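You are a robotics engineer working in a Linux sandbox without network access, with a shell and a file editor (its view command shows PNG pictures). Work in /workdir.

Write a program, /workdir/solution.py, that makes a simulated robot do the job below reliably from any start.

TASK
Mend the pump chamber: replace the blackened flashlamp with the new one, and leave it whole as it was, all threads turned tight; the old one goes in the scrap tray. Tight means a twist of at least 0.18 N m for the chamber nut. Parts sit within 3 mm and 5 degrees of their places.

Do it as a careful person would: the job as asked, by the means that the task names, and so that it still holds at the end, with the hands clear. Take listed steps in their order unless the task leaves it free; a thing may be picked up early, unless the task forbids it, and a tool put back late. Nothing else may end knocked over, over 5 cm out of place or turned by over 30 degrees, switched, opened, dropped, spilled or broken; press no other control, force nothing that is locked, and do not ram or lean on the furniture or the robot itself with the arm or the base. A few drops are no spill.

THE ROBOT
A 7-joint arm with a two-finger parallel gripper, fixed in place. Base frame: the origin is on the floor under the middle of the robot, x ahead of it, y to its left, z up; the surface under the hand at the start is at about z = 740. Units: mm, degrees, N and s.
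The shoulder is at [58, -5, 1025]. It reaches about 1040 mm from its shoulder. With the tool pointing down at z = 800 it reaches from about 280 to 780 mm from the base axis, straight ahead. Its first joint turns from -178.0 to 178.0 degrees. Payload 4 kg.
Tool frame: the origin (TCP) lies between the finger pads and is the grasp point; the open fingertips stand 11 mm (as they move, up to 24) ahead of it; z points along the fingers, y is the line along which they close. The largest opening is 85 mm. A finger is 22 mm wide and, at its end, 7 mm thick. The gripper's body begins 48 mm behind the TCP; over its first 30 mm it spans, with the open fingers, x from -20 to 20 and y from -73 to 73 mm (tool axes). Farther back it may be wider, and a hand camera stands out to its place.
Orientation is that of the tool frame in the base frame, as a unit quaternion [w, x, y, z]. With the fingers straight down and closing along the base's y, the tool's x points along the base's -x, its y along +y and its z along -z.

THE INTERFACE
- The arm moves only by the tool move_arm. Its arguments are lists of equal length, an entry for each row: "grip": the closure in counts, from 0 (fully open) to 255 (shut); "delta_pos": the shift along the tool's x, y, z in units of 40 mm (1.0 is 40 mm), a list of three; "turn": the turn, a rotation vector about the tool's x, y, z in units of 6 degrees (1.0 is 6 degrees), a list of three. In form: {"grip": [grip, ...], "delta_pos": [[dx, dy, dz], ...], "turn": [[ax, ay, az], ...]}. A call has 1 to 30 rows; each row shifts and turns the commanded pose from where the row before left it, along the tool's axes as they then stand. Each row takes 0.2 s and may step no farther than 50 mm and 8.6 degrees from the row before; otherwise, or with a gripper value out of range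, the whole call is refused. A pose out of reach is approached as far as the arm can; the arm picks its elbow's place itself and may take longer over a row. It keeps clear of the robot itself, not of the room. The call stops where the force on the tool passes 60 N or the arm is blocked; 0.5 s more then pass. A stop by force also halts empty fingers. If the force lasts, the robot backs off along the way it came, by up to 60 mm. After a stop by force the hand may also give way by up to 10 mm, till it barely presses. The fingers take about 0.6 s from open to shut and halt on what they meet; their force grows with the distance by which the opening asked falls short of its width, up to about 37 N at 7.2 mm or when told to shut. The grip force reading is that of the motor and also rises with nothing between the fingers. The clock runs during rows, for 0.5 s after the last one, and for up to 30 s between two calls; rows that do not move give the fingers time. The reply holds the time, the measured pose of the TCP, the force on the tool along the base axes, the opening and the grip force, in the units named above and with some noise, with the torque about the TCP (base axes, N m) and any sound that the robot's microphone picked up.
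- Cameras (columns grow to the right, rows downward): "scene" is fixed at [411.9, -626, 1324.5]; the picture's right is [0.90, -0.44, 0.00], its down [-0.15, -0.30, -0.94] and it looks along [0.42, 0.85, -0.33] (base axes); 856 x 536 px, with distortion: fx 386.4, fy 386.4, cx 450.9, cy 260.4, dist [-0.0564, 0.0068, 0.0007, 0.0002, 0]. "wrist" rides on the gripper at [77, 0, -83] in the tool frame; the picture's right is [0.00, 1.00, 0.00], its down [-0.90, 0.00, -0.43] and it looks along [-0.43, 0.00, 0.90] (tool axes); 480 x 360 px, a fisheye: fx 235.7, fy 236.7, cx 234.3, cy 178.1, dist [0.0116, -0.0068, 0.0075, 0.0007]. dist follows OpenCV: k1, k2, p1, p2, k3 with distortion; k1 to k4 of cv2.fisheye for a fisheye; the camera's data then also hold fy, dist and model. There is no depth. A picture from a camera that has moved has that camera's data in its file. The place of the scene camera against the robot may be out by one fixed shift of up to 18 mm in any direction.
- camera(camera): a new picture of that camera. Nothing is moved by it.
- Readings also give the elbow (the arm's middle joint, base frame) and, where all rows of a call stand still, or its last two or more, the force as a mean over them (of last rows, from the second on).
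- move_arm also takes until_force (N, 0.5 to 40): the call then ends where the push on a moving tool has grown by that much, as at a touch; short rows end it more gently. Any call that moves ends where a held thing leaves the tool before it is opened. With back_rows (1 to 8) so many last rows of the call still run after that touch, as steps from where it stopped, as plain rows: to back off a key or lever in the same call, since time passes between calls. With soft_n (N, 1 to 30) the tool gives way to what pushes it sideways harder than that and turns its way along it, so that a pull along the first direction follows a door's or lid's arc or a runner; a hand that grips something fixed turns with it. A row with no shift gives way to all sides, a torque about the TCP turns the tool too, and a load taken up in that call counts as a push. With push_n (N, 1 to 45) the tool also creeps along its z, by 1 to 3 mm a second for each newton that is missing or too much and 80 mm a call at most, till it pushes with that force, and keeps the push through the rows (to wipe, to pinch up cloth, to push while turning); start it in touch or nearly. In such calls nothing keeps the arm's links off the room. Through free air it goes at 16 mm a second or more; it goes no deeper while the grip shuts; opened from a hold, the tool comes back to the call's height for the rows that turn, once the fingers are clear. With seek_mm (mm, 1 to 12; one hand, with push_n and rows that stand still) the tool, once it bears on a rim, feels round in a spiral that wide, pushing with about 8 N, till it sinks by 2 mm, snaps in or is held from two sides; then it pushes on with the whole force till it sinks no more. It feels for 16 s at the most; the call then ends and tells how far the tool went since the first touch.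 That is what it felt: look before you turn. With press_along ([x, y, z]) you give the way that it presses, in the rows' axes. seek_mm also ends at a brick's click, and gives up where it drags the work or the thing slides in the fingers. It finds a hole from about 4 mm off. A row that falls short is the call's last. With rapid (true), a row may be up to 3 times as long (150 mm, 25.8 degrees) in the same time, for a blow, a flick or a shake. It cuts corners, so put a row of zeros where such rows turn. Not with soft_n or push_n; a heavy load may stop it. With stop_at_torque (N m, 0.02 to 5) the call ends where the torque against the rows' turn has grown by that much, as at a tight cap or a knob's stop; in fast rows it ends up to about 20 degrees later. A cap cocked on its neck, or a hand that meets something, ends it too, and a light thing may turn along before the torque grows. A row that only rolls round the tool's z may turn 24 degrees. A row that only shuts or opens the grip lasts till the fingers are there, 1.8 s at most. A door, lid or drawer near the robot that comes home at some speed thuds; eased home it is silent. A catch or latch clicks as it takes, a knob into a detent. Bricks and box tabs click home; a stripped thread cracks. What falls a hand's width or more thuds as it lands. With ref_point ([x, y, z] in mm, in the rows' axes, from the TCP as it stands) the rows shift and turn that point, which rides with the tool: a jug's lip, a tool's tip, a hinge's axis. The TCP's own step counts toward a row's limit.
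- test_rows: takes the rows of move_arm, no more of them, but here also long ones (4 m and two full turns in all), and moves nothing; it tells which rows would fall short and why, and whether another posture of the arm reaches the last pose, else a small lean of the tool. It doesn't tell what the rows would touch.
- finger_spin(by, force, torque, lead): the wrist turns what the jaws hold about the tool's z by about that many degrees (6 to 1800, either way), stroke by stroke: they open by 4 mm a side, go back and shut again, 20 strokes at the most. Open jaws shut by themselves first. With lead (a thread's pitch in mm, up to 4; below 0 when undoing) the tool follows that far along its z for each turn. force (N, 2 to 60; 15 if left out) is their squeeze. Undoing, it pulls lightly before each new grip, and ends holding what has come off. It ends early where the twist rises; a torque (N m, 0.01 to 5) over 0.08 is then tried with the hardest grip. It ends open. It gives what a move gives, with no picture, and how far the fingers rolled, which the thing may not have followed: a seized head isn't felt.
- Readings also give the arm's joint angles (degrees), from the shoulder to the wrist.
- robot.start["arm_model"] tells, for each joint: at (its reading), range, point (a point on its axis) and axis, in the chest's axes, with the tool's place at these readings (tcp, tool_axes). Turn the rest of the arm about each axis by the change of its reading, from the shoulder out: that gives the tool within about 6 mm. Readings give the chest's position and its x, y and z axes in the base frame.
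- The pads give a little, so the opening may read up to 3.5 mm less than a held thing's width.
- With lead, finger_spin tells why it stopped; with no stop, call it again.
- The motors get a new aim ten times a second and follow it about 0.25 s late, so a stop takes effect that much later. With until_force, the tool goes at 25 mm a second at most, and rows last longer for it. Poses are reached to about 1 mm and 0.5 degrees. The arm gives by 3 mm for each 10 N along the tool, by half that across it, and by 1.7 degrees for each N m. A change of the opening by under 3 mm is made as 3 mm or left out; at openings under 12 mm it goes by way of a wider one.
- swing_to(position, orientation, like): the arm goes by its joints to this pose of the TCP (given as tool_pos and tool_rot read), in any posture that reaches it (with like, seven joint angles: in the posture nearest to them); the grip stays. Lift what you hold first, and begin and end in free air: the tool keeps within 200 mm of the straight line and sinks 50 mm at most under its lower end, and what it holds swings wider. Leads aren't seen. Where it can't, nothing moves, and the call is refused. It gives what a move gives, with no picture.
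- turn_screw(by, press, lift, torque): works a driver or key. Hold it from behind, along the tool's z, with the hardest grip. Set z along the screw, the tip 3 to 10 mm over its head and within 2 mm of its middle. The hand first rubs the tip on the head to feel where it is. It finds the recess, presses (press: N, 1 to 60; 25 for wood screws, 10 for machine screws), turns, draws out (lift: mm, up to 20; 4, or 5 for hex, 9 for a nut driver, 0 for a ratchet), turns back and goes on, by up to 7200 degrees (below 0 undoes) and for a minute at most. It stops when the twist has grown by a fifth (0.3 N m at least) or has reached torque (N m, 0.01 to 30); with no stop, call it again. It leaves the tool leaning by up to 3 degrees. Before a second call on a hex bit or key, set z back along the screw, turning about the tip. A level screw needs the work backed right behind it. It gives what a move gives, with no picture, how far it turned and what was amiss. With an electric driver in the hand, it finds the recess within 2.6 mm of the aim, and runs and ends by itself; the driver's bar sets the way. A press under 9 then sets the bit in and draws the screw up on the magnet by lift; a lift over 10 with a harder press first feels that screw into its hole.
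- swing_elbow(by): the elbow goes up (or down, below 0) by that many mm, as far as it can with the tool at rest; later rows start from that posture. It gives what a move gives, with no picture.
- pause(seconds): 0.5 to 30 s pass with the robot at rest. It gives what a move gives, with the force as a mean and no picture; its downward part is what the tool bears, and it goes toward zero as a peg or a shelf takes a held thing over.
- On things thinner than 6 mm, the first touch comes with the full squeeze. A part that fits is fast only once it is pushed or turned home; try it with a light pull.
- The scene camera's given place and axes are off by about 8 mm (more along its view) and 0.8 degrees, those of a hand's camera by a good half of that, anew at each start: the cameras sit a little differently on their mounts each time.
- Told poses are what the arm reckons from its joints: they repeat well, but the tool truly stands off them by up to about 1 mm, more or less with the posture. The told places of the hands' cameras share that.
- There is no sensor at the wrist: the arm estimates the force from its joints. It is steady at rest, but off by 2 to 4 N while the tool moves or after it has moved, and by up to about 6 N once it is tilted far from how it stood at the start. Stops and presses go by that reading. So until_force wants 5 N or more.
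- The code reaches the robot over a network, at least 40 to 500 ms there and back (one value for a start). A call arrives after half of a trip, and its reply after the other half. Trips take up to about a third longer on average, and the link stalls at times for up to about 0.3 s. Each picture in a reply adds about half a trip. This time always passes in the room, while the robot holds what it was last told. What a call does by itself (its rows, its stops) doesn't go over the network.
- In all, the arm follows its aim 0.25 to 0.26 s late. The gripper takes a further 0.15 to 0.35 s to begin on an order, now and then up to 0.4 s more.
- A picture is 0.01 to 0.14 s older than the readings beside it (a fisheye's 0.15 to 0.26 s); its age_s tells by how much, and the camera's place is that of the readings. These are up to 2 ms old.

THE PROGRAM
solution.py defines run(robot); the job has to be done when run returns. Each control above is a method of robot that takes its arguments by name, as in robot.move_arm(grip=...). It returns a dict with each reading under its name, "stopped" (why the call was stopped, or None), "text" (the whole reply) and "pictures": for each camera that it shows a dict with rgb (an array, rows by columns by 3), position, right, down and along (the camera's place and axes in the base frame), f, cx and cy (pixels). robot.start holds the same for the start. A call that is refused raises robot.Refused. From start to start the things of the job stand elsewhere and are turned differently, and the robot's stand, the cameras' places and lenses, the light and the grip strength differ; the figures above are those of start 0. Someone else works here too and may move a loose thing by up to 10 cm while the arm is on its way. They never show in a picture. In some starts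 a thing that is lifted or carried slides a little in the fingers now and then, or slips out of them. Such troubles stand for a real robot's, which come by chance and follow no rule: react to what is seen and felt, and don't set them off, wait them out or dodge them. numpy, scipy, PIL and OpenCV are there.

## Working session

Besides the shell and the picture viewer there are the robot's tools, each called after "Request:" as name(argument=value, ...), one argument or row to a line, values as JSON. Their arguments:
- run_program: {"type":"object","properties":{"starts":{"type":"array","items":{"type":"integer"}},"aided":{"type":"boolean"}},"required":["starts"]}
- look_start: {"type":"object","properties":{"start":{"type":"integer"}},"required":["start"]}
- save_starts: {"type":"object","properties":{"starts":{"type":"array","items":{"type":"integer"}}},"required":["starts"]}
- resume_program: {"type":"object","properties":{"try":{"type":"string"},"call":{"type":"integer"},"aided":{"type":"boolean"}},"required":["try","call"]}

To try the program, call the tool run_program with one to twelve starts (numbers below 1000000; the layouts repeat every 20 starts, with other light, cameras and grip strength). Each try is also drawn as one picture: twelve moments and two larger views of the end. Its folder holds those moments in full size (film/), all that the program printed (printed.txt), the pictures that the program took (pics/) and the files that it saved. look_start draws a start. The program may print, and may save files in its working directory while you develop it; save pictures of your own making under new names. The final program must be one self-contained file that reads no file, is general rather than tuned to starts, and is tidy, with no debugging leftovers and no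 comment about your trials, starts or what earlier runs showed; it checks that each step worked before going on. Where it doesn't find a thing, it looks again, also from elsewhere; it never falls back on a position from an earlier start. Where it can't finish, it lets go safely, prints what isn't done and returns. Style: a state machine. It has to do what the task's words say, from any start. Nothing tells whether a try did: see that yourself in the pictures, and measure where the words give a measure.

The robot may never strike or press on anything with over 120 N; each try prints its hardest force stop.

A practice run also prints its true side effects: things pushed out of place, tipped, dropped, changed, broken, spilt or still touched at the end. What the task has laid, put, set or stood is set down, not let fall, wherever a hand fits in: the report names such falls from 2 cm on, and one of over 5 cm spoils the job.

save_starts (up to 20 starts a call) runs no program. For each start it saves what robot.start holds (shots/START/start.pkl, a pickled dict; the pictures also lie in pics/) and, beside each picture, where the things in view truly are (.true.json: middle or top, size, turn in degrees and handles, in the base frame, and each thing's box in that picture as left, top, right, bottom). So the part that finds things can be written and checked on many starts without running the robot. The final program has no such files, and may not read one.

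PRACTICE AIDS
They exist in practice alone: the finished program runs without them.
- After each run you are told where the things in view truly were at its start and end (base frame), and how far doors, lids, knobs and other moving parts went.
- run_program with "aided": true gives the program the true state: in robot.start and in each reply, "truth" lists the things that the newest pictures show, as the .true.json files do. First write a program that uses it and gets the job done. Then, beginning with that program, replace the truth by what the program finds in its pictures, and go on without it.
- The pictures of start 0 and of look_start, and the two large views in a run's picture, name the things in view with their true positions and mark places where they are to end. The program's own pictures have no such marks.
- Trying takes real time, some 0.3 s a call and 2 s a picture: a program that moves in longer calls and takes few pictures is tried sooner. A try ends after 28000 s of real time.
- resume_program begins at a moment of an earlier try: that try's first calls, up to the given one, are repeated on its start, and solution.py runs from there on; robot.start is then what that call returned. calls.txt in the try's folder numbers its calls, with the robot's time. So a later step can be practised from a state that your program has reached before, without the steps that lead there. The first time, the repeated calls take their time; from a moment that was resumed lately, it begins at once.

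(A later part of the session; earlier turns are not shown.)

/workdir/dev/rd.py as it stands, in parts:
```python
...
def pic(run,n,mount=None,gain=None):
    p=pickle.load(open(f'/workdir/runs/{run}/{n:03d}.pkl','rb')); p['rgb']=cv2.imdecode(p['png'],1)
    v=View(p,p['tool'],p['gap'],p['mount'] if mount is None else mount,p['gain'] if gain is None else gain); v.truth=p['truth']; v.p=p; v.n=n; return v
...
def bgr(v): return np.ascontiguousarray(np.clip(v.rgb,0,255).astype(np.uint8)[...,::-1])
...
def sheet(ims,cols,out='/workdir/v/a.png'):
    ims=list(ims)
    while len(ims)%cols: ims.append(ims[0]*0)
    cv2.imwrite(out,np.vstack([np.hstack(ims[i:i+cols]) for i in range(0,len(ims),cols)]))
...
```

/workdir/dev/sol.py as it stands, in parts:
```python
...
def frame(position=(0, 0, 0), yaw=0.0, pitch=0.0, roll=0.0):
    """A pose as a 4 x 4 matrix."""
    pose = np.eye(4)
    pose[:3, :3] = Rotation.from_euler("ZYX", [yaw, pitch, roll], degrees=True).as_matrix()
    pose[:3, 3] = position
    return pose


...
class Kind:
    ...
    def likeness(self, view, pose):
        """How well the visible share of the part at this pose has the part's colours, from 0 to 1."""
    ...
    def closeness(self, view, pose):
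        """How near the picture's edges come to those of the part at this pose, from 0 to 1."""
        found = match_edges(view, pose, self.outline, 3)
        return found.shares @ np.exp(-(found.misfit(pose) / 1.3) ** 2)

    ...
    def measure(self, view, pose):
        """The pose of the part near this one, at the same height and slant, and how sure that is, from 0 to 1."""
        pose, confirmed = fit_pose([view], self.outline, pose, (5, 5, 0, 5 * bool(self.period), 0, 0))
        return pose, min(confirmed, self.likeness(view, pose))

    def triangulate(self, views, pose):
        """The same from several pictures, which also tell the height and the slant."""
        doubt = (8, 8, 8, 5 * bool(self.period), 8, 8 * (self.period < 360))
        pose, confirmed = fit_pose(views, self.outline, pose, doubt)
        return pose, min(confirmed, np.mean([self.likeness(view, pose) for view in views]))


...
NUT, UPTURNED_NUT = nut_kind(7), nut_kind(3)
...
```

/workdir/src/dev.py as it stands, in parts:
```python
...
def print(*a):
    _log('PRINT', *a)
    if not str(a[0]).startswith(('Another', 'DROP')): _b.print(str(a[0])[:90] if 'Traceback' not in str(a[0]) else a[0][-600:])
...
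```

```bash
cd /workdir && for s in 28 35 1 19 22 30; do echo "== $s"; grep -c DROP runs/030_start$s/log.txt; sed -n '/-> TIGHTEN/,$p' runs/030_start$s/log.txt | grep -v -E "END|STATE" | cut -c1-150 | awk '/wring/{printf "%s", ($0~/stopped/?"S":($0~/stop_at/?"n":"w")); next} {print}' | head -14; done
```

```text
== 28
4
 1408.5 sees approach nut seated #135 True q 0.89 shift [-0.21, 0.14] true-est [-0.2, 0.2, -0.4] yaw -18.0 tilt 0
 1412.5 sees approach nut seated #136 True q 0.84 shift [-0.05, 0.13] true-est [-0.2, 0.0, -0.4] yaw -18.0 tilt 0
wSww 1445.0 tighten True
 1450.5 sees approach nut seated #137 False q 0.22 shift [-0.13, -0.26] true-est [-0.6, -0.1, -0.4] yaw -175.0 tilt 180
 1459.7 nearby nut (7,) #140 [-79.35, 2.31, 49.35] [-90.24, -10.94, 18.03] q 0.4 true-est [-3.1, 2.0, 18.2] yaw -175.0 tilt 180
 1459.7 nearby nut (3,) #140 [-30.59, -0.44, 55.42] [0.0, -15.55, -9.61] q 0.44 true-est [-0.2, 50.7, 12.2] yaw -175.0 tilt 180
 1480.1 PRINT Stopped: the nut is nowhere to be seen. Not done: turn the nuts tight; look the work over.
== 35
5
 1514.3 sees approach nut seated #123 True q 0.67 shift [0.3, 0.32] true-est [1.1, -0.5, 0.8] yaw -176.0 tilt 0
 1519.1 sees approach nut seated #124 True q 0.86 shift [0.1, -0.04] true-est [1.0, -0.5, 0.8] yaw -176.0 tilt 0
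wSww 1555.3 tighten True
 1561.4 sees approach nut seated #125 True q 0.67 shift [0.25, 0.5] true-est [1.3, 0.0, 0.8] yaw 179.0 tilt 0
 1566.2 sees approach nut seated #126 True q 0.81 shift [0.21, -0.07] true-est [1.1, 0.1, 0.8] yaw 179.0 tilt 0
wnnnnww 1636.9 tighten False
 1636.9 PRINT Another go to turn the nuts tight: the twist on a nut stays too low
 1649.5 nearby nut (7,) #129 [-0.26, 2.1, 54.35] [0.0, -15.01, 2.09] q 0.43 true-est [-0.5, 80.5, 14.5] yaw 176.0 tilt 0
 1649.5 nearby nut (3,) #129 [-30.65, 0.31, 55.61] [0.0, -14.45, -8.83] q 0.48 true-est [1.4, 50.1, 13.2] yaw 176.0 tilt 0
 1673.3 PRINT Stopped: the nut is nowhere to be seen. Not done: turn the nuts tight; look the work over.
== 1
3
 1309.1 sees approach nut seated #117 False q 0.0 shift [0.08, -0.11] true-est [-0.6, -0.0, 0.4] yaw 86.0 tilt 180
 1318.5 nearby nut (7,) #120 [82.84, 4.93, 51.3] [-89.97, -7.44, 25.8] q 0.42 true-est [-5.1, 1.9, 17.1] yaw 86.0 tilt 180
 1318.5 nearby nut (3,) #120 [31.06, 0.14, 55.36] [0.0, 22.64, 9.14] q 0.42 true-est [-0.3, -49.9, 13.0] yaw 86.0 tilt 180
 1339.7 PRINT Stopped: the nut is nowhere to be seen. Not done: turn the nuts tight; look the work over.
== 19
6
 1701.8 sees approach nut seated #158 True q 0.67 shift [-0.01, 0.02] true-est [-0.3, -0.0, 0.1] yaw -9.0 tilt 0
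 1706.5 sees approach nut seated #159 True q 0.88 shift [0.14, -0.17] true-est [-0.5, 0.1, 0.1] yaw -9.0 tilt 0
wSww 1742.9 tighten True
 1748.9 sees approach nut seated #160 True q 0.67 shift [0.27, -0.06] true-est [-0.5, 0.1, 0.1] yaw 177.0 tilt 0
 1753.7 sees approach nut seated #161 True q 0.85 shift [-0.21, 0.22] true-est [-0.3, -0.1, 0.1] yaw 177.0 tilt 0
wnSww 1799.6 tighten True
 1805.5 found scrap tray #162 [-217.41, 129.39, 11.0] -102.37 true-est [-0.9, 0.6, 0.1] yaw -102.0 tilt 0
 1808.0 sees inspect old lamp loose #163 True q 0.97 shift [0.0, 0.05] true-est [-0.4, -0.8, 0.1] yaw -103.0 tilt 11
 1811.2 sees inspect cover seated #164 True q 0.88 shift [0.42, -0.09] true-est [-0.4, -0.0, -0.4] yaw -90.0 tilt 0
 1811.2 sees inspect nut seated #164 True q 0.93 shift [-0.09, 0.22] true-est [-0.4, -0.1, 0.1] yaw -19.0 tilt 0
 1811.2 sees inspect nut seated #164 True q 0.93 shift [0.23, -0.41] true-est [-0.5, 0.3, 0.1] yaw 175.0 tilt 0
 1811.2 PRINT The new lamp is in, the chamber is shut and tight, and the old lamp is in the scrap tray.
== 22
6
 1664.4 sees approach nut seated #140 True q 0.89 shift [-0.06, -0.26] true-est [-0.7, 0.5, -0.5] yaw -171.0 tilt 0
 1669.3 sees approach nut seated #141 True q 0.84 shift [0.37, 0.29] true-est [-1.1, 0.2, -0.5] yaw -171.0 tilt 0
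wSww 1710.2 tighten True
 1716.3 sees approach nut seated #142 True q 0.67 shift [0.02, 0.58] true-est [-0.9, -0.0, -0.5] yaw -178.0 tilt 0
 1721.2 sees approach nut seated #143 True q 0.84 shift [-0.19, -0.1] true-est [-0.7, 0.1, -0.5] yaw -178.0 tilt 0
wnnSww 1776.3 tighten True
 1782.5 found scrap tray #144 [-245.46, 83.53, 11.0] -107.04 true-est [-2.0, 0.4, -0.5] yaw -107.0 tilt 0
 1785.1 sees inspect old lamp loose #145 True q 0.97 shift [-0.33, 0.22] true-est [-1.7, -0.5, -0.5] yaw -107.0 tilt 28
 1788.4 sees inspect cover seated #146 True q 0.87 shift [0.81, -0.28] true-est [-1.1, 0.7, -1.0] yaw -90.0 tilt 0
 1788.4 sees inspect nut seated #146 True q 1.0 shift [0.22, -0.37] true-est [-1.3, 0.5, -0.5] yaw 179.0 tilt 0
 1788.4 sees inspect nut seated #146 True q 0.99 shift [0.72, -0.79] true-est [-1.4, 0.9, -0.5] yaw 179.0 tilt 0
 1788.4 PRINT The new lamp is in, the chamber is shut and tight, and the old lamp is in the scrap tray.
== 30
6
 1730.3 sees approach nut seated #143 True q 0.89 shift [-0.28, 0.13] true-est [-0.0, 0.4, 0.1] yaw -171.0 tilt 0
 1735.1 sees approach nut seated #144 True q 0.86 shift [0.15, 0.13] true-est [-0.2, 0.3, 0.1] yaw -171.0 tilt 0
wSww 1776.0 tighten True
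 1782.1 sees approach nut seated #145 True q 0.88 shift [0.11, -0.15] true-est [-0.3, 0.7, 0.1] yaw -21.0 tilt 0
 1787.0 sees approach nut seated #146 True q 0.93 shift [-0.09, 0.03] true-est [-0.2, 0.6, 0.1] yaw -21.0 tilt 0
wSww 1823.2 tighten True
 1829.9 found scrap tray #147 [-284.57, 118.71, 11.0] -71.95 true-est [-0.2, -0.4, 0.1] yaw -72.0 tilt 0
 1832.5 sees inspect old lamp loose #148 True q 0.98 shift [-0.01, 0.01] true-est [-0.3, 0.1, 0.1] yaw -72.0 tilt 18
 1836.0 sees inspect cover seated #149 True q 0.87 shift [0.03, -0.1] true-est [-0.2, 0.1, -0.4] yaw -90.0 tilt 0
 1836.0 sees inspect nut seated #149 True q 0.93 shift [-0.06, 0.38] true-est [-0.1, -0.1, 0.1] yaw 179.0 tilt 0
 1836.0 sees inspect nut seated #149 True q 0.94 shift [-0.07, 0.27] true-est [-0.2, 0.4, 0.1] yaw -22.0 tilt 0
 1836.0 PRINT The new lamp is in, the chamber is shut and tight, and the old lamp is in the scrap tray.
```

```bash
cd /workdir && for s in 31 12 4 9 3 7; do echo "== $s"; n=$(grep -n DROP runs/030_start$s/log.txt | tail -1 | cut -d: -f1); tail -n +$n runs/030_start$s/log.txt | grep -E "DROP|PRINT|nearby|STOP|SOUND" | grep -v ": drop" | sed 's/Another go to.*: //' | cut -c1-150 | head -7; done
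```

```text
== 31
  830.8 PRINT DROP old lamp down 34.7 None
  845.8 nearby old lamp (0,) #68 [-277.58, 115.59, 10.35] [-75.06, 0.21, 0.0] q 0.98 
  958.6 PRINT the fingers met something on the way down to the reflector
  973.6 nearby reflector (15, 0) #87 [5.23, -58.7, 18.88] [-89.77, 1.83, -16.46] q 0.56 
  989.2 PRINT the fingers met something on the way down to the reflector
 1004.2 nearby reflector (15, 0) #91 [3.68, -55.97, 15.84] [90.27, -0.31, 0.4] q 0.58 
 1019.4 PRINT the fingers met something on the way down to the reflector
== 12
  866.4 PRINT DROP new lamp mid 0.8 ([-15, 67, 20], -30.0, 127)
  879.1 nearby new lamp (0,) #75 [-14.71, 67.9, 20.31] [-29.9, 13.39, 0.0] q 0.81 true-est [-0.4, 0.1, -0.2] yaw -30.0 tilt 127
  895.4 PRINT the fingers met something on the way down to the new lamp
  908.2 nearby new lamp (0,) #79 [-14.54, 68.15, 19.73] [-29.96, 13.56, 0.0] q 0.91 true-est [-0.7, 0.3, 0.4] yaw -30.0 tilt 127
  924.7 PRINT the fingers met something on the way down to the new lamp
  938.1 nearby new lamp (0,) #83 [-14.71, 68.09, 20.27] [-29.96, 13.86, 0.0] q 0.92 true-est [-0.6, 0.1, -0.2] yaw -30.0 tilt 127
  954.3 PRINT the fingers met something on the way down to the new lamp
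== 4
  852.6 PRINT DROP new lamp mid 0.7 ([8, 72, 6], -90.0, 100)
  868.1 nearby new lamp (0,) #70 [6.59, 73.29, 6.89] [-90.09, -1.11, 0.0] q 0.67 true-est [-0.9, -0.9, -0.7] yaw -90.0 tilt 100
  886.5 PRINT the fingers met something on the way down to the new lamp
  902.5 nearby new lamp (0,) #74 [6.63, 73.61, 6.37] [-90.05, 0.47, 0.0] q 0.78 true-est [-1.2, -0.9, -0.2] yaw -90.0 tilt 100
  920.9 PRINT the fingers met something on the way down to the new lamp
  936.9 nearby new lamp (0,) #78 [6.62, 73.37, 5.87] [-89.98, 0.67, 0.0] q 0.78 true-est [-1.0, -0.9, 0.3] yaw -90.0 tilt 100
  955.5 PRINT the fingers met something on the way down to the new lamp
== 9
  755.1 PRINT DROP reflector mid 0.2 ([-1, 59, 15], -93.0, 0)
  768.6 nearby reflector (15, 0) #72 [-1.03, 58.9, 14.36] [-92.66, -0.2, -1.44] q 0.99 true-est [0.2, -0.1, 0.8] yaw -93.0 tilt 0
  783.6 PRINT the fingers met something on the way down to the reflector
  797.7 nearby reflector (15, 0) #76 [-1.13, 58.98, 14.44] [-92.7, -0.19, -1.66] q 0.99 true-est [0.1, -0.2, 0.8] yaw -93.0 tilt 0
  812.6 PRINT the fingers met something on the way down to the reflector
  826.5 nearby reflector (15, 0) #80 [-1.21, 58.83, 14.35] [-92.69, 0.14, -1.38] q 0.99 true-est [0.2, -0.3, 0.9] yaw -93.0 tilt 0
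  841.5 PRINT the fingers met something on the way down to the reflector
== 3
 1003.1 PRINT DROP reflector lift 11.9 ([-104, -322, -679], 65.0, 180)
 1014.9 nearby reflector (15, 0) #115 [-2.94, 15.12, 54.66] [89.25, 12.52, 0.79] q 0.4 true-est [-337.1, 101.1, -733.6] yaw 65.0 tilt 180
 1041.4 PRINT Stopped: the reflector is nowhere to be seen. Not done: put back the reflector; put back the cover; set the nuts on their studs; screw t
== 7
  696.9 PRINT DROP cover mid 0.2 None
  714.7 nearby cover (17.5,) #43 [2.69, 16.13, 87.35] [-86.66, -6.54, -16.32] q 0.0 
  746.7 PRINT Stopped: the cover is nowhere to be seen. Not done: take off the cover; take out the reflector; find the red contact; lay the old lamp i
```

```bash
cd /workdir && grep -E "DROP|park" runs/030_start31/log.txt | cut -c1-120; grep -B9 "DROP reflector lift 11.9" runs/030_start3/log.txt | cut -c1-150; grep -h "DROP" runs/030_*/log.txt runs/027_*/log.txt | cut -c20-120 | sort; cd dev; python3 - <<'E'
from rd import *
ims=[]
for r,n in (('030_start28',137),('030_start28',140),('030_start35',127),('030_start35',129),('030_start7',43),('030_start4',70)):
    im=bgr(pic(r,n)); cv2.putText(im,f'{r} {n}',(3,14),0,.5,(0,255,0)); ims.append(im)
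sheet(ims,3)
E
```

```text
   75.5 park nut [86.0, 92.0, 7.0]
  305.0 PRINT DROP nut lift 39.3 ([81, 0, 74], -172.0, 0)
  325.8 park nut [82.0, 90.0, 7.0]
  439.8 park nut [-82.0, 90.0, 7.0]
  693.3 park cover [0.0, -88.0, 17.5]
  747.1 park reflector [0.0, 82.0, 15.0]
  773.8 PRINT DROP reflector lift 29.6 None
  830.8 PRINT DROP old lamp down 34.7 None
  968.1 hold reflector #107 [-0.22, 31.2] pitch 0.0 z 70.8 None true-est [0.1, 3.9, 12.3] yaw -90.0 tilt 178
  975.4 touch True [-0.17, 0.22, 19.4] [1.0, -1.4, -0.3]
  975.4 hold reflector #108 [-0.22, 31.2] pitch 0.0 z 51.4 None true-est [0.2, 4.3, 10.7] yaw -90.0 tilt 177
  977.5 hold reflector #109 [-0.22, 31.2] pitch 0.0 z 71.4 None true-est [-0.6, 3.6, 9.7] yaw -90.0 tilt 177
  984.9 touch True [0.33, 0.02, 20.6] [-0.5, -1.9, -0.3]
  984.9 hold reflector #110 [-0.22, 31.2] pitch 0.0 z 52.6 None true-est [-0.3, 3.2, 10.5] yaw -90.0 tilt 177
  987.1 lower reflector False dz 32.0
  994.9 park reflector [0.0, -82.0, 15.0]
  998.3 SOUND heard thud, thud, thud
 1003.1 PRINT DROP reflector lift 11.9 ([-104, -322, -679], 65.0, 180)
cover down 32.7 ([1, -89, 17], -84.0, 0)
cover lift 30.1 ([55, 99, 17], -93.0, 0)
cover mid 0.2 None
cover mid 0.8 ([2, 87, 18], -96.0, 0)
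new lamp down 19.7 ([-1, 0, 40], -90.0, 11)
new lamp down 39.4 ([1, 0, 40], -90.0, 14)
new lamp lift 10.6 ([98, 88, 6], -136.0, 7)
new lamp lift 14.5 ([178, -74, 6], -116.0, 8)
new lamp lift 15.8 ([0, 1, 40], -90.0, 11)
new lamp lift 19.6 ([-25, 125, 6], 81.0, 76)
new lamp lift 20.7 ([301, -4, 6], 135.0, 1)
new lamp lift 8.8 ([179, -74, 6], -116.0, 11)
new lamp mid 0.2 ([47, 91, 18], 171.0, 34)
new lamp mid 0.3 ([138, 56, 6], -104.0, 177)
new lamp mid 0.3 ([15, 95, 6], -89.0, 7)
new lamp mid 0.7 ([8, 72, 6], -90.0, 100)
new lamp mid 0.8 ([-15, 67, 20], -30.0, 127)
nut down 33.3 ([159, -2, 7], -165.0, 0)
nut down 39.9 ([84, -78, 7], -79.0, 0)
nut lift 12.1 ([80, 0, 74], 159.0, 0)
nut lift 16.9 ([81, 0, 74], -44.0, 0)
nut lift 21.7 ([80, 0, 74], -169.0, 0)
nut lift 24.8 ([-31, 73, 7], 88.0, 0)
nut lift 25.8 ([80, -1, 74], 165.0, 0)
nut lift 27.6 ([-81, 0, 74], -32.0, 0)
nut lift 27.6 ([81, 0, 74], 16.0, 0)
nut lift 30.6 ([61, 96, 7], 103.0, 180)
nut lift 39.3 ([30, 73, 7], 87.0, 0)
nut lift 39.3 ([81, 0, 74], -172.0, 0)
nut lift 39.8 ([81, 0, 74], 28.0, 0)
nut mid 0.2 ([-285, 7, 7], -62.0, 180)
nut mid 0.5 ([-242, 3, 8], -169.0, 0)
nut mid 0.7 ([-139, 22, 7], -55.0, 0)
nut mid 1.0 ([170, -136, 7], 180.0, 180)
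old lamp down 20.4 ([-245, 82, 10], -107.0, 4)
old lamp down 26.3 ([-246, 82, 10], -107.0, 15)
old lamp down 34.7 None
old lamp down 37.7 ([-284, 118, 10], -72.0, 5)
old lamp lift 11.1 ([0, 0, 40], -90.0, 11)
old lamp lift 27.8 ([0, -1, 40], -90.0, 3)
old lamp lift 30.8 ([0, 0, 40], -90.0, 34)
old lamp lift 35.1 ([-285, 118, 10], -72.0, 29)
old lamp lift 38.5 ([0, 0, 40], -90.0, 79)
old lamp lift 38.8 ([-1, 2, 41], -90.0, 55)
old lamp lift 5.7 ([-246, 78, 10], -107.0, 48)
old lamp mid 0.2 ([-246, 79, 10], -107.0, 35)
old lamp mid 0.9 ([-242, 91, 10], -108.0, 23)
reflector down 16.3 ([-2, 75, 15], -91.0, 0)
reflector down 28.4 ([166, -48, 15], -87.0, 0)
reflector down 30.4 ([4, 2, 40], -90.0, 0)
reflector down 39.1 ([-17, -79, 16], -91.0, 0)
reflector lift 11.9 ([-104, -322, -679], 65.0, 180)
reflector lift 14.7 ([-52, 98, 15], -94.0, 0)
reflector lift 15.1 ([-1, 0, 39], -90.0, 0)
reflector lift 16.0 ([-169, -53, 15], -90.0, 0)
reflector lift 16.7 ([1, 0, 39], -90.0, 0)
reflector lift 17.9 ([-5, 0, 39], -90.0, 0)
reflector lift 19.7 ([-2, 5, 40], -88.0, 8)
reflector lift 22.4 ([-92, -98, 16], -91.0, 0)
reflector lift 26.9 ([1, 0, 39], -90.0, 0)
reflector lift 29.6 None
reflector lift 32.5 ([-52, 99, 15], -93.0, 0)
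reflector lift 32.7 ([-6, 0, 39], -90.0, 0)
reflector mid 0.1 ([-144, -43, 14], -96.0, 0)
reflector mid 0.2 ([-1, 59, 15], -93.0, 0)
reflector mid 0.2 None
reflector mid 0.5 ([0, -136, 15], -83.0, 180)
```

View /workdir/v/a.png

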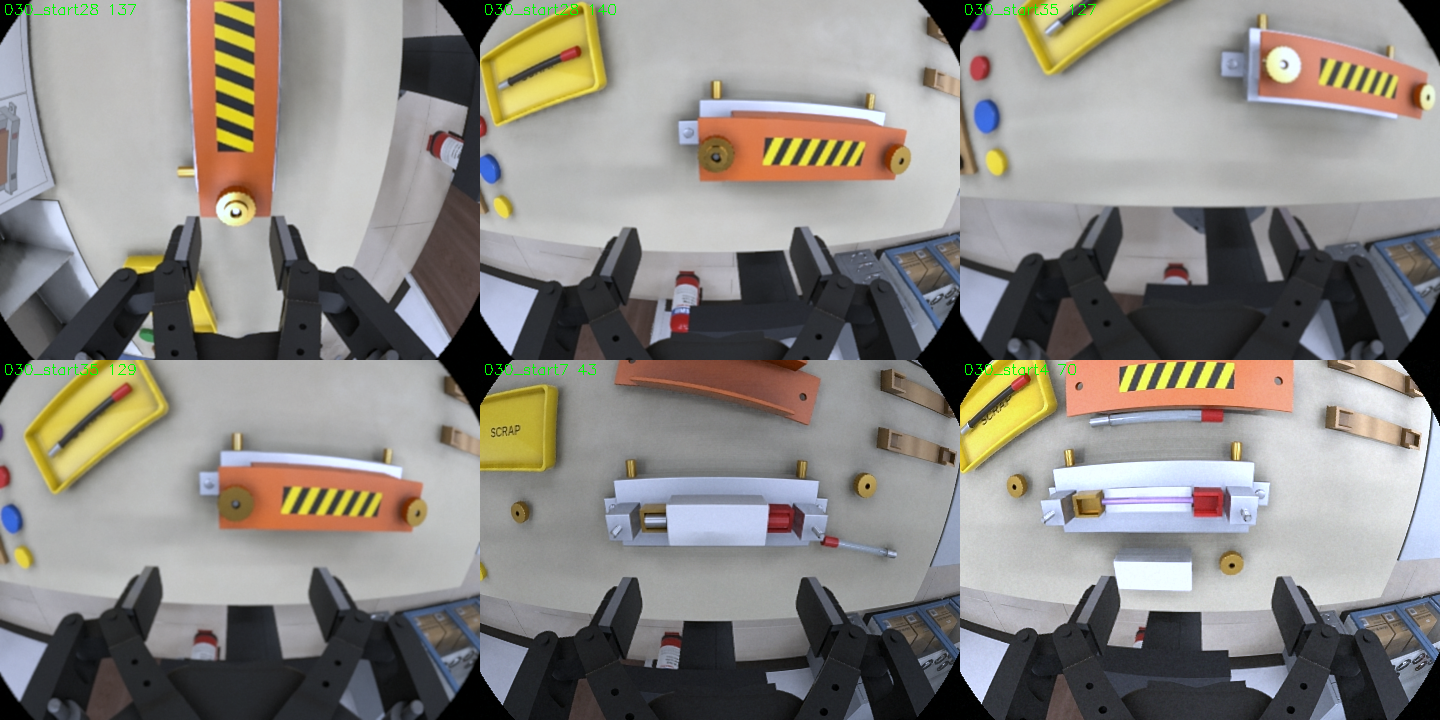

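```bash
cd /workdir/dev && python3 - <<'E'
from rd import *
for r,ns,x in (('030_start35',(125,126,127,128,129),-81),('030_start28',(137,138,139,140),-81),('030_start1',(117,118,119,120),81)):
    vs=[pic(r,n) for n in ns]; P=vs[0].p['chamber']@frame((x,0,68))
    for k in NUT,UPTURNED_NUT:
        print(r,k.levels,'like',[round(float(k.likeness(v,P)),2) for v in vs],'close',[round(float(k.closeness(v,P)),2) for v in vs],'meas',[round(float(k.measure(v,P)[1]),2) for v in vs],'tri',[(round(k.triangulate(vs[-3:],P@frame((0,0,z)))[1],2), round(sum(k.closeness(v,P@frame((0,0,z)))*k.likeness(v,P@frame((0,0,z))) for v in vs[-3:]),2)) for z in (-5,0,3,6)])
E
grep -E "nearby|found nut|DROP nut|sees \w+ nut" ../runs/030_start28/log.txt | cut -c1-150 | grep -E "tilt 1[78]|DROP"
```

```text
030_start35 (7,) like [0.67, 1.0, 0.22, 0.0, 1.0] close [0.74, 0.58, 0.81, 0.85, 0.78] meas [0.67, 0.81, 0.22, 0.0, 0.83] tri [(np.float64(0.41), np.float64(0.49)), (np.float64(0.41), np.float64(0.96)), (np.float64(0.41), np.float64(0.42)), (np.float64(0.41), np.float64(0.2))]
030_start35 (3,) like [0.22, 0.89, 0.0, 0.0, 1.0] close [0.48, 0.36, 0.57, 0.56, 0.58] meas [0.44, 0.34, 0.0, 0.0, 0.51] tri [(np.float64(0.41), np.float64(0.51)), (np.float64(0.41), np.float64(0.58)), (np.float64(0.41), np.float64(0.58)), (np.float64(0.41), np.float64(0.4))]
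030_start28 (7,) like [0.89, 0.89, 0.67, 0.97] close [0.4, 0.47, 0.48, 0.63] meas [0.22, 0.0, 0.0, 0.76] tri [(np.float64(0.33), np.float64(0.51)), (np.float64(0.33), np.float64(1.34)), (np.float64(0.33), np.float64(0.9)), (np.float64(0.33), np.float64(0.4))]
030_start28 (3,) like [0.44, 0.0, 0.0, 1.0] close [0.73, 0.68, 0.76, 0.78] meas [0.22, 0.0, 0.0, 0.75] tri [(np.float64(0.33), np.float64(0.33)), (np.float64(0.33), np.float64(0.78)), (np.float64(0.33), np.float64(0.86)), (np.float64(0.33), np.float64(0.61))]
030_start1 (7,) like [0.89, 0.67, 0.44, 0.89] close [0.45, 0.51, 0.58, 0.46] meas [0.0, 0.0, 0.0, 0.7] tri [(np.float64(0.3), np.float64(0.67)), (np.float64(0.3), np.float64(1.01)), (np.float64(0.3), np.float64(0.92)), (np.float64(0.3), np.float64(0.47))]
030_start1 (3,) like [0.0, 0.0, 0.0, 0.89] close [0.76, 0.78, 0.83, 0.67] meas [0.0, 0.0, 0.0, 0.75] tri [(np.float64(0.3), np.float64(0.43)), (np.float64(0.3), np.float64(0.59)), (np.float64(0.3), np.float64(0.69)), (np.float64(0.3), np.float64(0.58))]
 1202.7 nearby nut (7,) #125 [-99.75, 52.75, 3.1] [0.0, 0.37, -0.7] q 0.77 true-est [-0.7, -0.2, 3.5] yaw -49.0 tilt 180
 1202.7 nearby nut (3,) #125 [-99.75, 52.76, 6.77] [0.0, 0.74, -0.96] q 0.95 true-est [-0.7, -0.2, -0.2] yaw -49.0 tilt 180
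 1202.7 found nut #125 [-99.75, 52.76, 7.0] 20.28 true-est [-0.7, -0.2, -0.4] yaw -49.0 tilt 180
 1207.0 sees approach nut loose #126 True q 0.9 shift [0.39, 0.2] true-est [-1.1, -0.4, -0.4] yaw -49.0 tilt 180
 1215.7 sees approach nut loose #127 True q 0.79 shift [0.64, -0.21] true-est [-1.7, -0.2, -0.4] yaw -49.0 tilt 180
 1217.5 sees pick_up nut loose #128 True q 0.73 shift [0.39, -0.7] true-est [-0.1, 0.5, -0.4] yaw -51.0 tilt 180
 1238.4 sees transfer nut seated #132 True q 1.0 shift [-0.13, -0.35] true-est [-0.4, 0.3, -0.4] yaw -164.0 tilt 180
 1240.8 sees approach nut seated #133 True q 1.0 shift [-0.05, -0.03] true-est [-0.4, 0.3, -0.4] yaw -164.0 tilt 180
 1244.5 sees approach nut seated #134 True q 0.91 shift [0.09, 0.11] true-est [-0.5, 0.2, -0.4] yaw -164.0 tilt 180
 1450.5 sees approach nut seated #137 False q 0.22 shift [-0.13, -0.26] true-est [-0.6, -0.1, -0.4] yaw -175.0 tilt 180
 1459.7 nearby nut (7,) #140 [-79.35, 2.31, 49.35] [-90.24, -10.94, 18.03] q 0.4 true-est [-3.1, 2.0, 18.2] yaw -175.0 tilt 180
 1459.7 nearby nut (3,) #140 [-30.59, -0.44, 55.42] [0.0, -15.55, -9.61] q 0.44 true-est [-0.2, 50.7, 12.2] yaw -175.0 tilt 180
```

```bash
cd /workdir && python3 - <<'E'
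import re,glob,numpy as np,collections
R=collections.defaultdict(list)
for f in sorted(glob.glob('runs/030_*/log.txt')):
    for l in open(f):
        m=re.search(r'nearby (.*?) (\(.*?\)) #(\d+) (\[.*?\]) (\[.*?\]) q ([\d.]+) true-est (\[.*?\]) yaw (\S+) tilt (\d+)',l)
        if m:
            e=np.array(eval(m[7])); ok=np.linalg.norm(e)<3
            R[(m[1],m[2],bool(ok))].append(float(m[6]))
            if not ok and m[1]!='nut': print(f[5:16],m[3],m[1],m[4],m[5],m[6],m[7],m[9])
for k in sorted(R): print(k,len(R[k]),np.round(np.sort(R[k]),2))
E
grep -h "Another" runs/030_start{19,22,30,28,35,1}/log.txt | grep -v ": drop" | cut -c15-150 | sort | uniq -c
```

```text
030_start3/ 115 reflector [-2.94, 15.12, 54.66] [89.25, 12.52, 0.79] 0.4 [-337.1, 101.1, -733.6] 180
('cover', '(17.5,)', True) 1 [1.]
('new lamp', '(0,)', True) 23 [0.64 0.67 0.68 0.72 0.77 0.77 0.78 0.78 0.78 0.78 0.81 0.91 0.91 0.91
 0.92 0.92 0.92 0.94 0.94 0.94 0.94 0.96 0.96]
('nut', '(3,)', False) 13 [0.37 0.42 0.44 0.44 0.48 0.59 0.6  0.61 0.63 0.74 0.77 0.8  0.81]
('nut', '(3,)', True) 2 [0.95 0.95]
('nut', '(7,)', False) 7 [0.25 0.4  0.42 0.43 0.45 0.77 0.85]
('nut', '(7,)', True) 8 [0.7  0.7  0.94 0.95 0.95 0.95 0.99 0.99]
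('old lamp', '(0,)', True) 10 [0.75 0.76 0.76 0.93 0.94 0.95 0.95 0.95 0.96 0.96]
('reflector', '(15, 0)', False) 1 [0.4]
('reflector', '(15, 0)', True) 22 [0.66 0.68 0.69 0.7  0.71 0.72 0.72 0.92 0.92 0.95 0.96 0.97 0.97 0.98
 0.99 0.99 0.99 0.99 0.99 0.99 0.99 1.  ]
      1 Another go to fit the new lamp: the new lamp is no longer between the fingers
      1 Another go to put back the reflector: the reflector is no longer between the fingers
      1 Another go to set the nuts on their studs: stopped in row 7: the held thing left the tool; the commanded pose is now the measured one
      1 Another go to turn the nuts tight: the twist on a nut stays too low
```

```bash
cd /workdir && grep -B7 -A3 "PRINT.*left the tool" runs/030_start28/log.txt | cut -c1-170; grep -h -B1 -A1 -E "nearby nut \(7,\).* q 0.7 " runs/030_*/log.txt | cut -c1-170; grep -h -B3 -A3 "no longer between" runs/030_start{19,22,30,28,35,1}/log.txt | cut -c1-170; grep -l "left the tool" runs/*/log.txt runs/*/printed.txt
```

```text
 1169.9 touch True [0.22, -0.52, 20.2] [2.8, 1.3, -0.3]
 1171.4 felt 815.6 75.2
 1171.4 STATE -> SET_NUT
 1177.7 sees approach nut loose #120 True q 0.99 shift [-0.06, 0.13] true-est [-0.2, -0.2, -0.4] yaw -42.0 tilt 0
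 1186.3 sees approach nut loose #121 True q 0.99 shift [0.31, -0.33] true-est [-0.5, 0.2, -0.4] yaw -42.0 tilt 0
 1188.0 sees pick_up nut loose #122 True q 0.99 shift [-0.46, 0.73] true-est [-1.0, 0.4, -0.4] yaw -43.0 tilt 0
 1191.9 STOP stopped in row 7: the held thing left the tool; the commanded pose is now the measured one
 1191.9 PRINT Another go to set the nuts on their studs: stopped in row 7: the held thing left the tool; the commanded pose is now the measured one
 1202.7 nearby nut (7,) #125 [-99.75, 52.75, 3.1] [0.0, 0.37, -0.7] q 0.77 true-est [-0.7, -0.2, 3.5] yaw -49.0 tilt 180
 1202.7 nearby nut (3,) #125 [-99.75, 52.76, 6.77] [0.0, 0.74, -0.96] q 0.95 true-est [-0.7, -0.2, -0.2] yaw -49.0 tilt 180
 1202.7 found nut #125 [-99.75, 52.76, 7.0] 20.28 true-est [-0.7, -0.2, -0.4] yaw -49.0 tilt 180
 1116.3 sees approach nut seated #114 False q 0.67 shift [-0.47, -4.41] true-est [-0.6, 0.2, -6.7] yaw -17.0 tilt 0
 1125.3 nearby nut (7,) #117 [81.04, -0.04, 67.87] [0.0, 1.54, 1.1] q 0.7 true-est [-0.1, 0.3, -0.3] yaw -17.0 tilt 0
 1125.3 nearby nut (3,) #117 [81.13, 0.06, 71.82] [-90.24, 1.23, -2.08] q 0.63 true-est [-0.2, 0.4, -4.2] yaw -17.0 tilt 0
--
 1359.8 sees approach nut seated #126 False q 0.64 shift [-0.2, -4.34] true-est [-0.4, -0.1, -6.0] yaw -171.0 tilt 0
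 1370.8 nearby nut (7,) #129 [81.05, -0.09, 67.46] [0.0, 0.98, -0.09] q 0.7 true-est [-0.0, 0.1, 0.6] yaw -171.0 tilt 0
 1370.8 nearby nut (3,) #129 [81.05, -0.02, 71.41] [0.0, 1.22, -0.21] q 0.6 true-est [-0.1, 0.1, -3.3] yaw -171.0 tilt 0
  864.1 STATE -> FIT_NEW_LAMP
  868.7 sees approach new lamp loose #84 True q 0.96 shift [0.42, -0.41] true-est [-0.8, 0.6, 0.1] yaw 81.0 tilt 0
  878.2 sees approach new lamp loose #85 False q 0.0 shift [-2.09, 0.29] true-est [-0.8, 88.6, 0.1] yaw 81.0 tilt 73
  878.2 PRINT Another go to fit the new lamp: the new lamp is no longer between the fingers
  894.4 nearby new lamp (0,) #88 [-25.7, 124.28, 4.33] [81.17, -0.57, 0.0] q 0.96 true-est [0.3, 0.3, 1.8] yaw 81.0 tilt 73
  894.4 found new lamp #88 [-25.7, 124.28, 6.0] 81.17 true-est [0.3, 0.3, 0.1] yaw 81.0 tilt 73
  894.4 STATE -> FIT_NEW_LAMP
--
  839.5 STATE -> FIT_REFLECTOR
  843.9 sees approach reflector loose #72 True q 1.0 shift [0.59, -0.19] true-est [2.0, 0.6, 0.8] yaw -91.0 tilt 0
  852.4 sees approach reflector loose #73 False q 0.01 shift [-3.6, -0.12] true-est [-20.0, 81.6, 0.8] yaw -89.0 tilt 0
  852.4 PRINT Another go to put back the reflector: the reflector is no longer between the fingers
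  868.2 nearby reflector (15, 0) #76 [-97.69, -103.48, 15.71] [91.33, 1.23, 1.01] q 0.99 true-est [2.3, 0.3, 0.1] yaw -89.0 tilt 0
  868.2 found reflector #76 [-97.69, -103.48, 15.0] -88.67 true-est [2.3, 0.3, 0.8] yaw -89.0 tilt 0
  868.2 STATE -> FIT_REFLECTOR
runs/030_start28/log.txt
runs/019_start11/printed.txt
```

```bash
cd /workdir && grep -c binds runs/030_*/log.txt | grep -v ":0"; for f in runs/030_start{19,22,30,28,35,1} runs/027_start{6,13} runs/023_start*; do echo $f $(grep "felt" $f/log.txt | awk '{printf "%s ", $4}'); done
```

```text
runs/030_start19 60.9 75.1 75.0 74.9 75.0
runs/030_start22 61.5 74.9 74.9 75.0 75.1
runs/030_start30 60.9 75.0 75.2 81.1 76.1 75.1 75.4
runs/030_start28 61.4 75.1 75.0 81.3 75.2 75.0
runs/030_start35 60.2 74.9 75.0 75.1 75.2
runs/030_start1 60.6 75.1 75.0 75.2 75.2
runs/027_start6 61.1 75.0 77.2 79.2 75.0 79.5 80.8 75.0 74.9
runs/027_start13 60.9 74.9 78.8 80.5 74.9 78.4 80.4 74.9 75.0
runs/023_start12 60.9 74.8 74.9 74.9 74.7
runs/023_start14 61.3 75.2 81.1 75.3 81.2 75.2 75.3
runs/023_start16 61.2 74.9 75.1 75.0 75.2
runs/023_start17 61.1 75.1 74.9
runs/023_start18 60.8 75.0 75.2 80.9 75.2 74.9
runs/023_start19 60.9 74.9 74.9
runs/023_start20 60.9 75.0 75.0 74.9 75.0
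runs/023_start22 61.3 75.2 81.2 75.1 75.4 75.1
runs/023_start24 60.9 74.9 74.9
runs/023_start28 60.3 75.2 81.4 75.3 81.1
runs/023_start31 61.1 74.9 75.0
runs/023_start33 60.7 74.9 75.0
```

```bash
cd /workdir && grep -B6 -A6 "1116.3 sees" runs/030_start28/log.txt | cut -c1-150;  grep -B7 -A3 "felt 82[01]" runs/030_start28/log.txt | cut -c1-150
```

```text
  946.4 sees transfer nut seated #111 True q 1.0 shift [-0.11, 0.12] true-est [-0.3, 0.2, -0.4] yaw -10.0 tilt 0
  946.4 STATE -> RUN_DOWN_NUT
  948.8 sees approach nut seated #112 True q 1.0 shift [0.1, -0.1] true-est [-0.4, 0.3, -0.4] yaw -10.0 tilt 0
  952.4 sees approach nut seated #113 True q 0.98 shift [0.19, 0.04] true-est [-0.6, 0.2, -0.4] yaw -10.0 tilt 0
 1111.9 touch True [0.86, 0.05, 26.3] [0.4, 1.3, 0.9]
 1113.4 felt 821.7 81.3
 1116.3 sees approach nut seated #114 False q 0.67 shift [-0.47, -4.41] true-est [-0.6, 0.2, -6.7] yaw -17.0 tilt 0
 1125.3 nearby nut (7,) #117 [81.04, -0.04, 67.87] [0.0, 1.54, 1.1] q 0.7 true-est [-0.1, 0.3, -0.3] yaw -17.0 tilt 0
 1125.3 nearby nut (3,) #117 [81.13, 0.06, 71.82] [-90.24, 1.23, -2.08] q 0.63 true-est [-0.2, 0.4, -4.2] yaw -17.0 tilt 0
 1131.7 sees approach nut seated #118 True q 0.67 shift [0.26, 0.02] true-est [-0.4, 0.3, -0.3] yaw -17.0 tilt 0
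 1135.7 sees approach nut seated #119 True q 0.84 shift [0.02, 0.13] true-est [-0.4, 0.2, -0.3] yaw -17.0 tilt 0
 1169.9 touch True [0.22, -0.52, 20.2] [2.8, 1.3, -0.3]
 1171.4 felt 815.6 75.2
  941.6 hold nut #110 [0.1, 27.0] pitch 0.0 z 68.0 None true-est [-1.0, 0.2, 10.6] yaw -6.0 tilt 0
  941.6 lower nut True dz -6.0
  946.4 sees transfer nut seated #111 True q 1.0 shift [-0.11, 0.12] true-est [-0.3, 0.2, -0.4] yaw -10.0 tilt 0
  946.4 STATE -> RUN_DOWN_NUT
  948.8 sees approach nut seated #112 True q 1.0 shift [0.1, -0.1] true-est [-0.4, 0.3, -0.4] yaw -10.0 tilt 0
  952.4 sees approach nut seated #113 True q 0.98 shift [0.19, 0.04] true-est [-0.6, 0.2, -0.4] yaw -10.0 tilt 0
 1111.9 touch True [0.86, 0.05, 26.3] [0.4, 1.3, 0.9]
 1113.4 felt 821.7 81.3
 1116.3 sees approach nut seated #114 False q 0.67 shift [-0.47, -4.41] true-est [-0.6, 0.2, -6.7] yaw -17.0 tilt 0
 1125.3 nearby nut (7,) #117 [81.04, -0.04, 67.87] [0.0, 1.54, 1.1] q 0.7 true-est [-0.1, 0.3, -0.3] yaw -17.0 tilt 0
 1125.3 nearby nut (3,) #117 [81.13, 0.06, 71.82] [-90.24, 1.23, -2.08] q 0.63 true-est [-0.2, 0.4, -4.2] yaw -17.0 tilt 0
```

```bash
cd /workdir && grep -B9 "941.6 lower" runs/030_start28/log.txt | cut -c1-150; grep -B12 -A1 "felt 82[01]" runs/030_start30/log.txt | cut -c1-150; cd dev; python3 rd.py 030_start28 108 109 110
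```

```text
  911.8 sees transfer cover seated #104 True q 0.99 shift [0.05, -0.02] true-est [-0.5, 0.3, -0.9] yaw -90.0 tilt 0
  911.8 STATE -> SET_NUT
  916.2 sees approach nut loose #105 True q 0.81 shift [0.19, -0.35] true-est [-0.4, 0.6, -0.4] yaw 53.0 tilt 0
  924.8 sees approach nut loose #106 True q 0.9 shift [-0.1, 0.04] true-est [-0.4, 0.5, -0.4] yaw 53.0 tilt 0
  926.5 sees pick_up nut loose #107 True q 0.87 shift [-0.12, -0.03] true-est [-0.2, 0.6, -0.4] yaw 53.0 tilt 0
  931.4 hold nut #108 [0.1, 18.0] pitch 0.0 z 94.9 None true-est [-0.5, 0.7, -0.3] yaw 53.0 tilt 0
  934.0 hold nut #109 [0.1, 27.0] pitch 0.0 z 86.0 None true-est [-0.0, 0.0, 10.6] yaw -6.0 tilt 0
  941.6 touch False [0.54, 0.2, 1.0] [-0.1, 1.0, 0.8]
  941.6 hold nut #110 [0.1, 27.0] pitch 0.0 z 68.0 None true-est [-1.0, 0.2, 10.6] yaw -6.0 tilt 0
  941.6 lower nut True dz -6.0
 1144.7 sees approach nut loose #118 True q 0.95 shift [-0.25, -0.12] true-est [-0.3, 0.3, 0.1] yaw -165.0 tilt 0
 1147.2 sees pick_up nut loose #119 True q 0.93 shift [0.65, -0.24] true-est [0.0, 0.5, 0.1] yaw -165.0 tilt 0
 1152.8 hold nut #120 [0.51, 19.9] pitch 0.0 z 95.8 None true-est [-0.3, 0.1, 0.3] yaw -165.0 tilt 0
 1155.4 hold nut #121 [0.51, 19.9] pitch 0.0 z 95.6 None true-est [-0.4, 0.4, -0.5] yaw -164.0 tilt 0
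 1163.3 touch True [-0.1, 0.17, 7.1] [3.4, 1.5, 3.1]
 1163.3 hold nut #122 [0.51, 19.9] pitch 0.0 z 74.1 None true-est [-0.2, 0.4, -0.0] yaw -164.0 tilt 0
 1163.3 lower nut True dz 0.1
 1169.2 sees transfer nut seated #123 True q 1.0 shift [0.28, 0.52] true-est [-0.6, 0.1, 0.1] yaw -164.0 tilt 0
 1169.2 STATE -> RUN_DOWN_NUT
 1172.3 sees approach nut seated #124 True q 0.99 shift [-0.23, -0.23] true-est [-0.3, 0.3, 0.1] yaw -164.0 tilt 0
 1176.8 sees approach nut seated #125 True q 0.93 shift [0.01, 0.35] true-est [-0.4, -0.1, 0.1] yaw -164.0 tilt 0
 1354.5 touch True [0.15, -0.26, 26.1] [1.4, 1.0, 4.1]
 1356.3 felt 821.0 81.1
 1359.8 sees approach nut seated #126 False q 0.64 shift [-0.2, -4.34] true-est [-0.4, -0.1, -6.0] yaw -171.0 tilt 0
```

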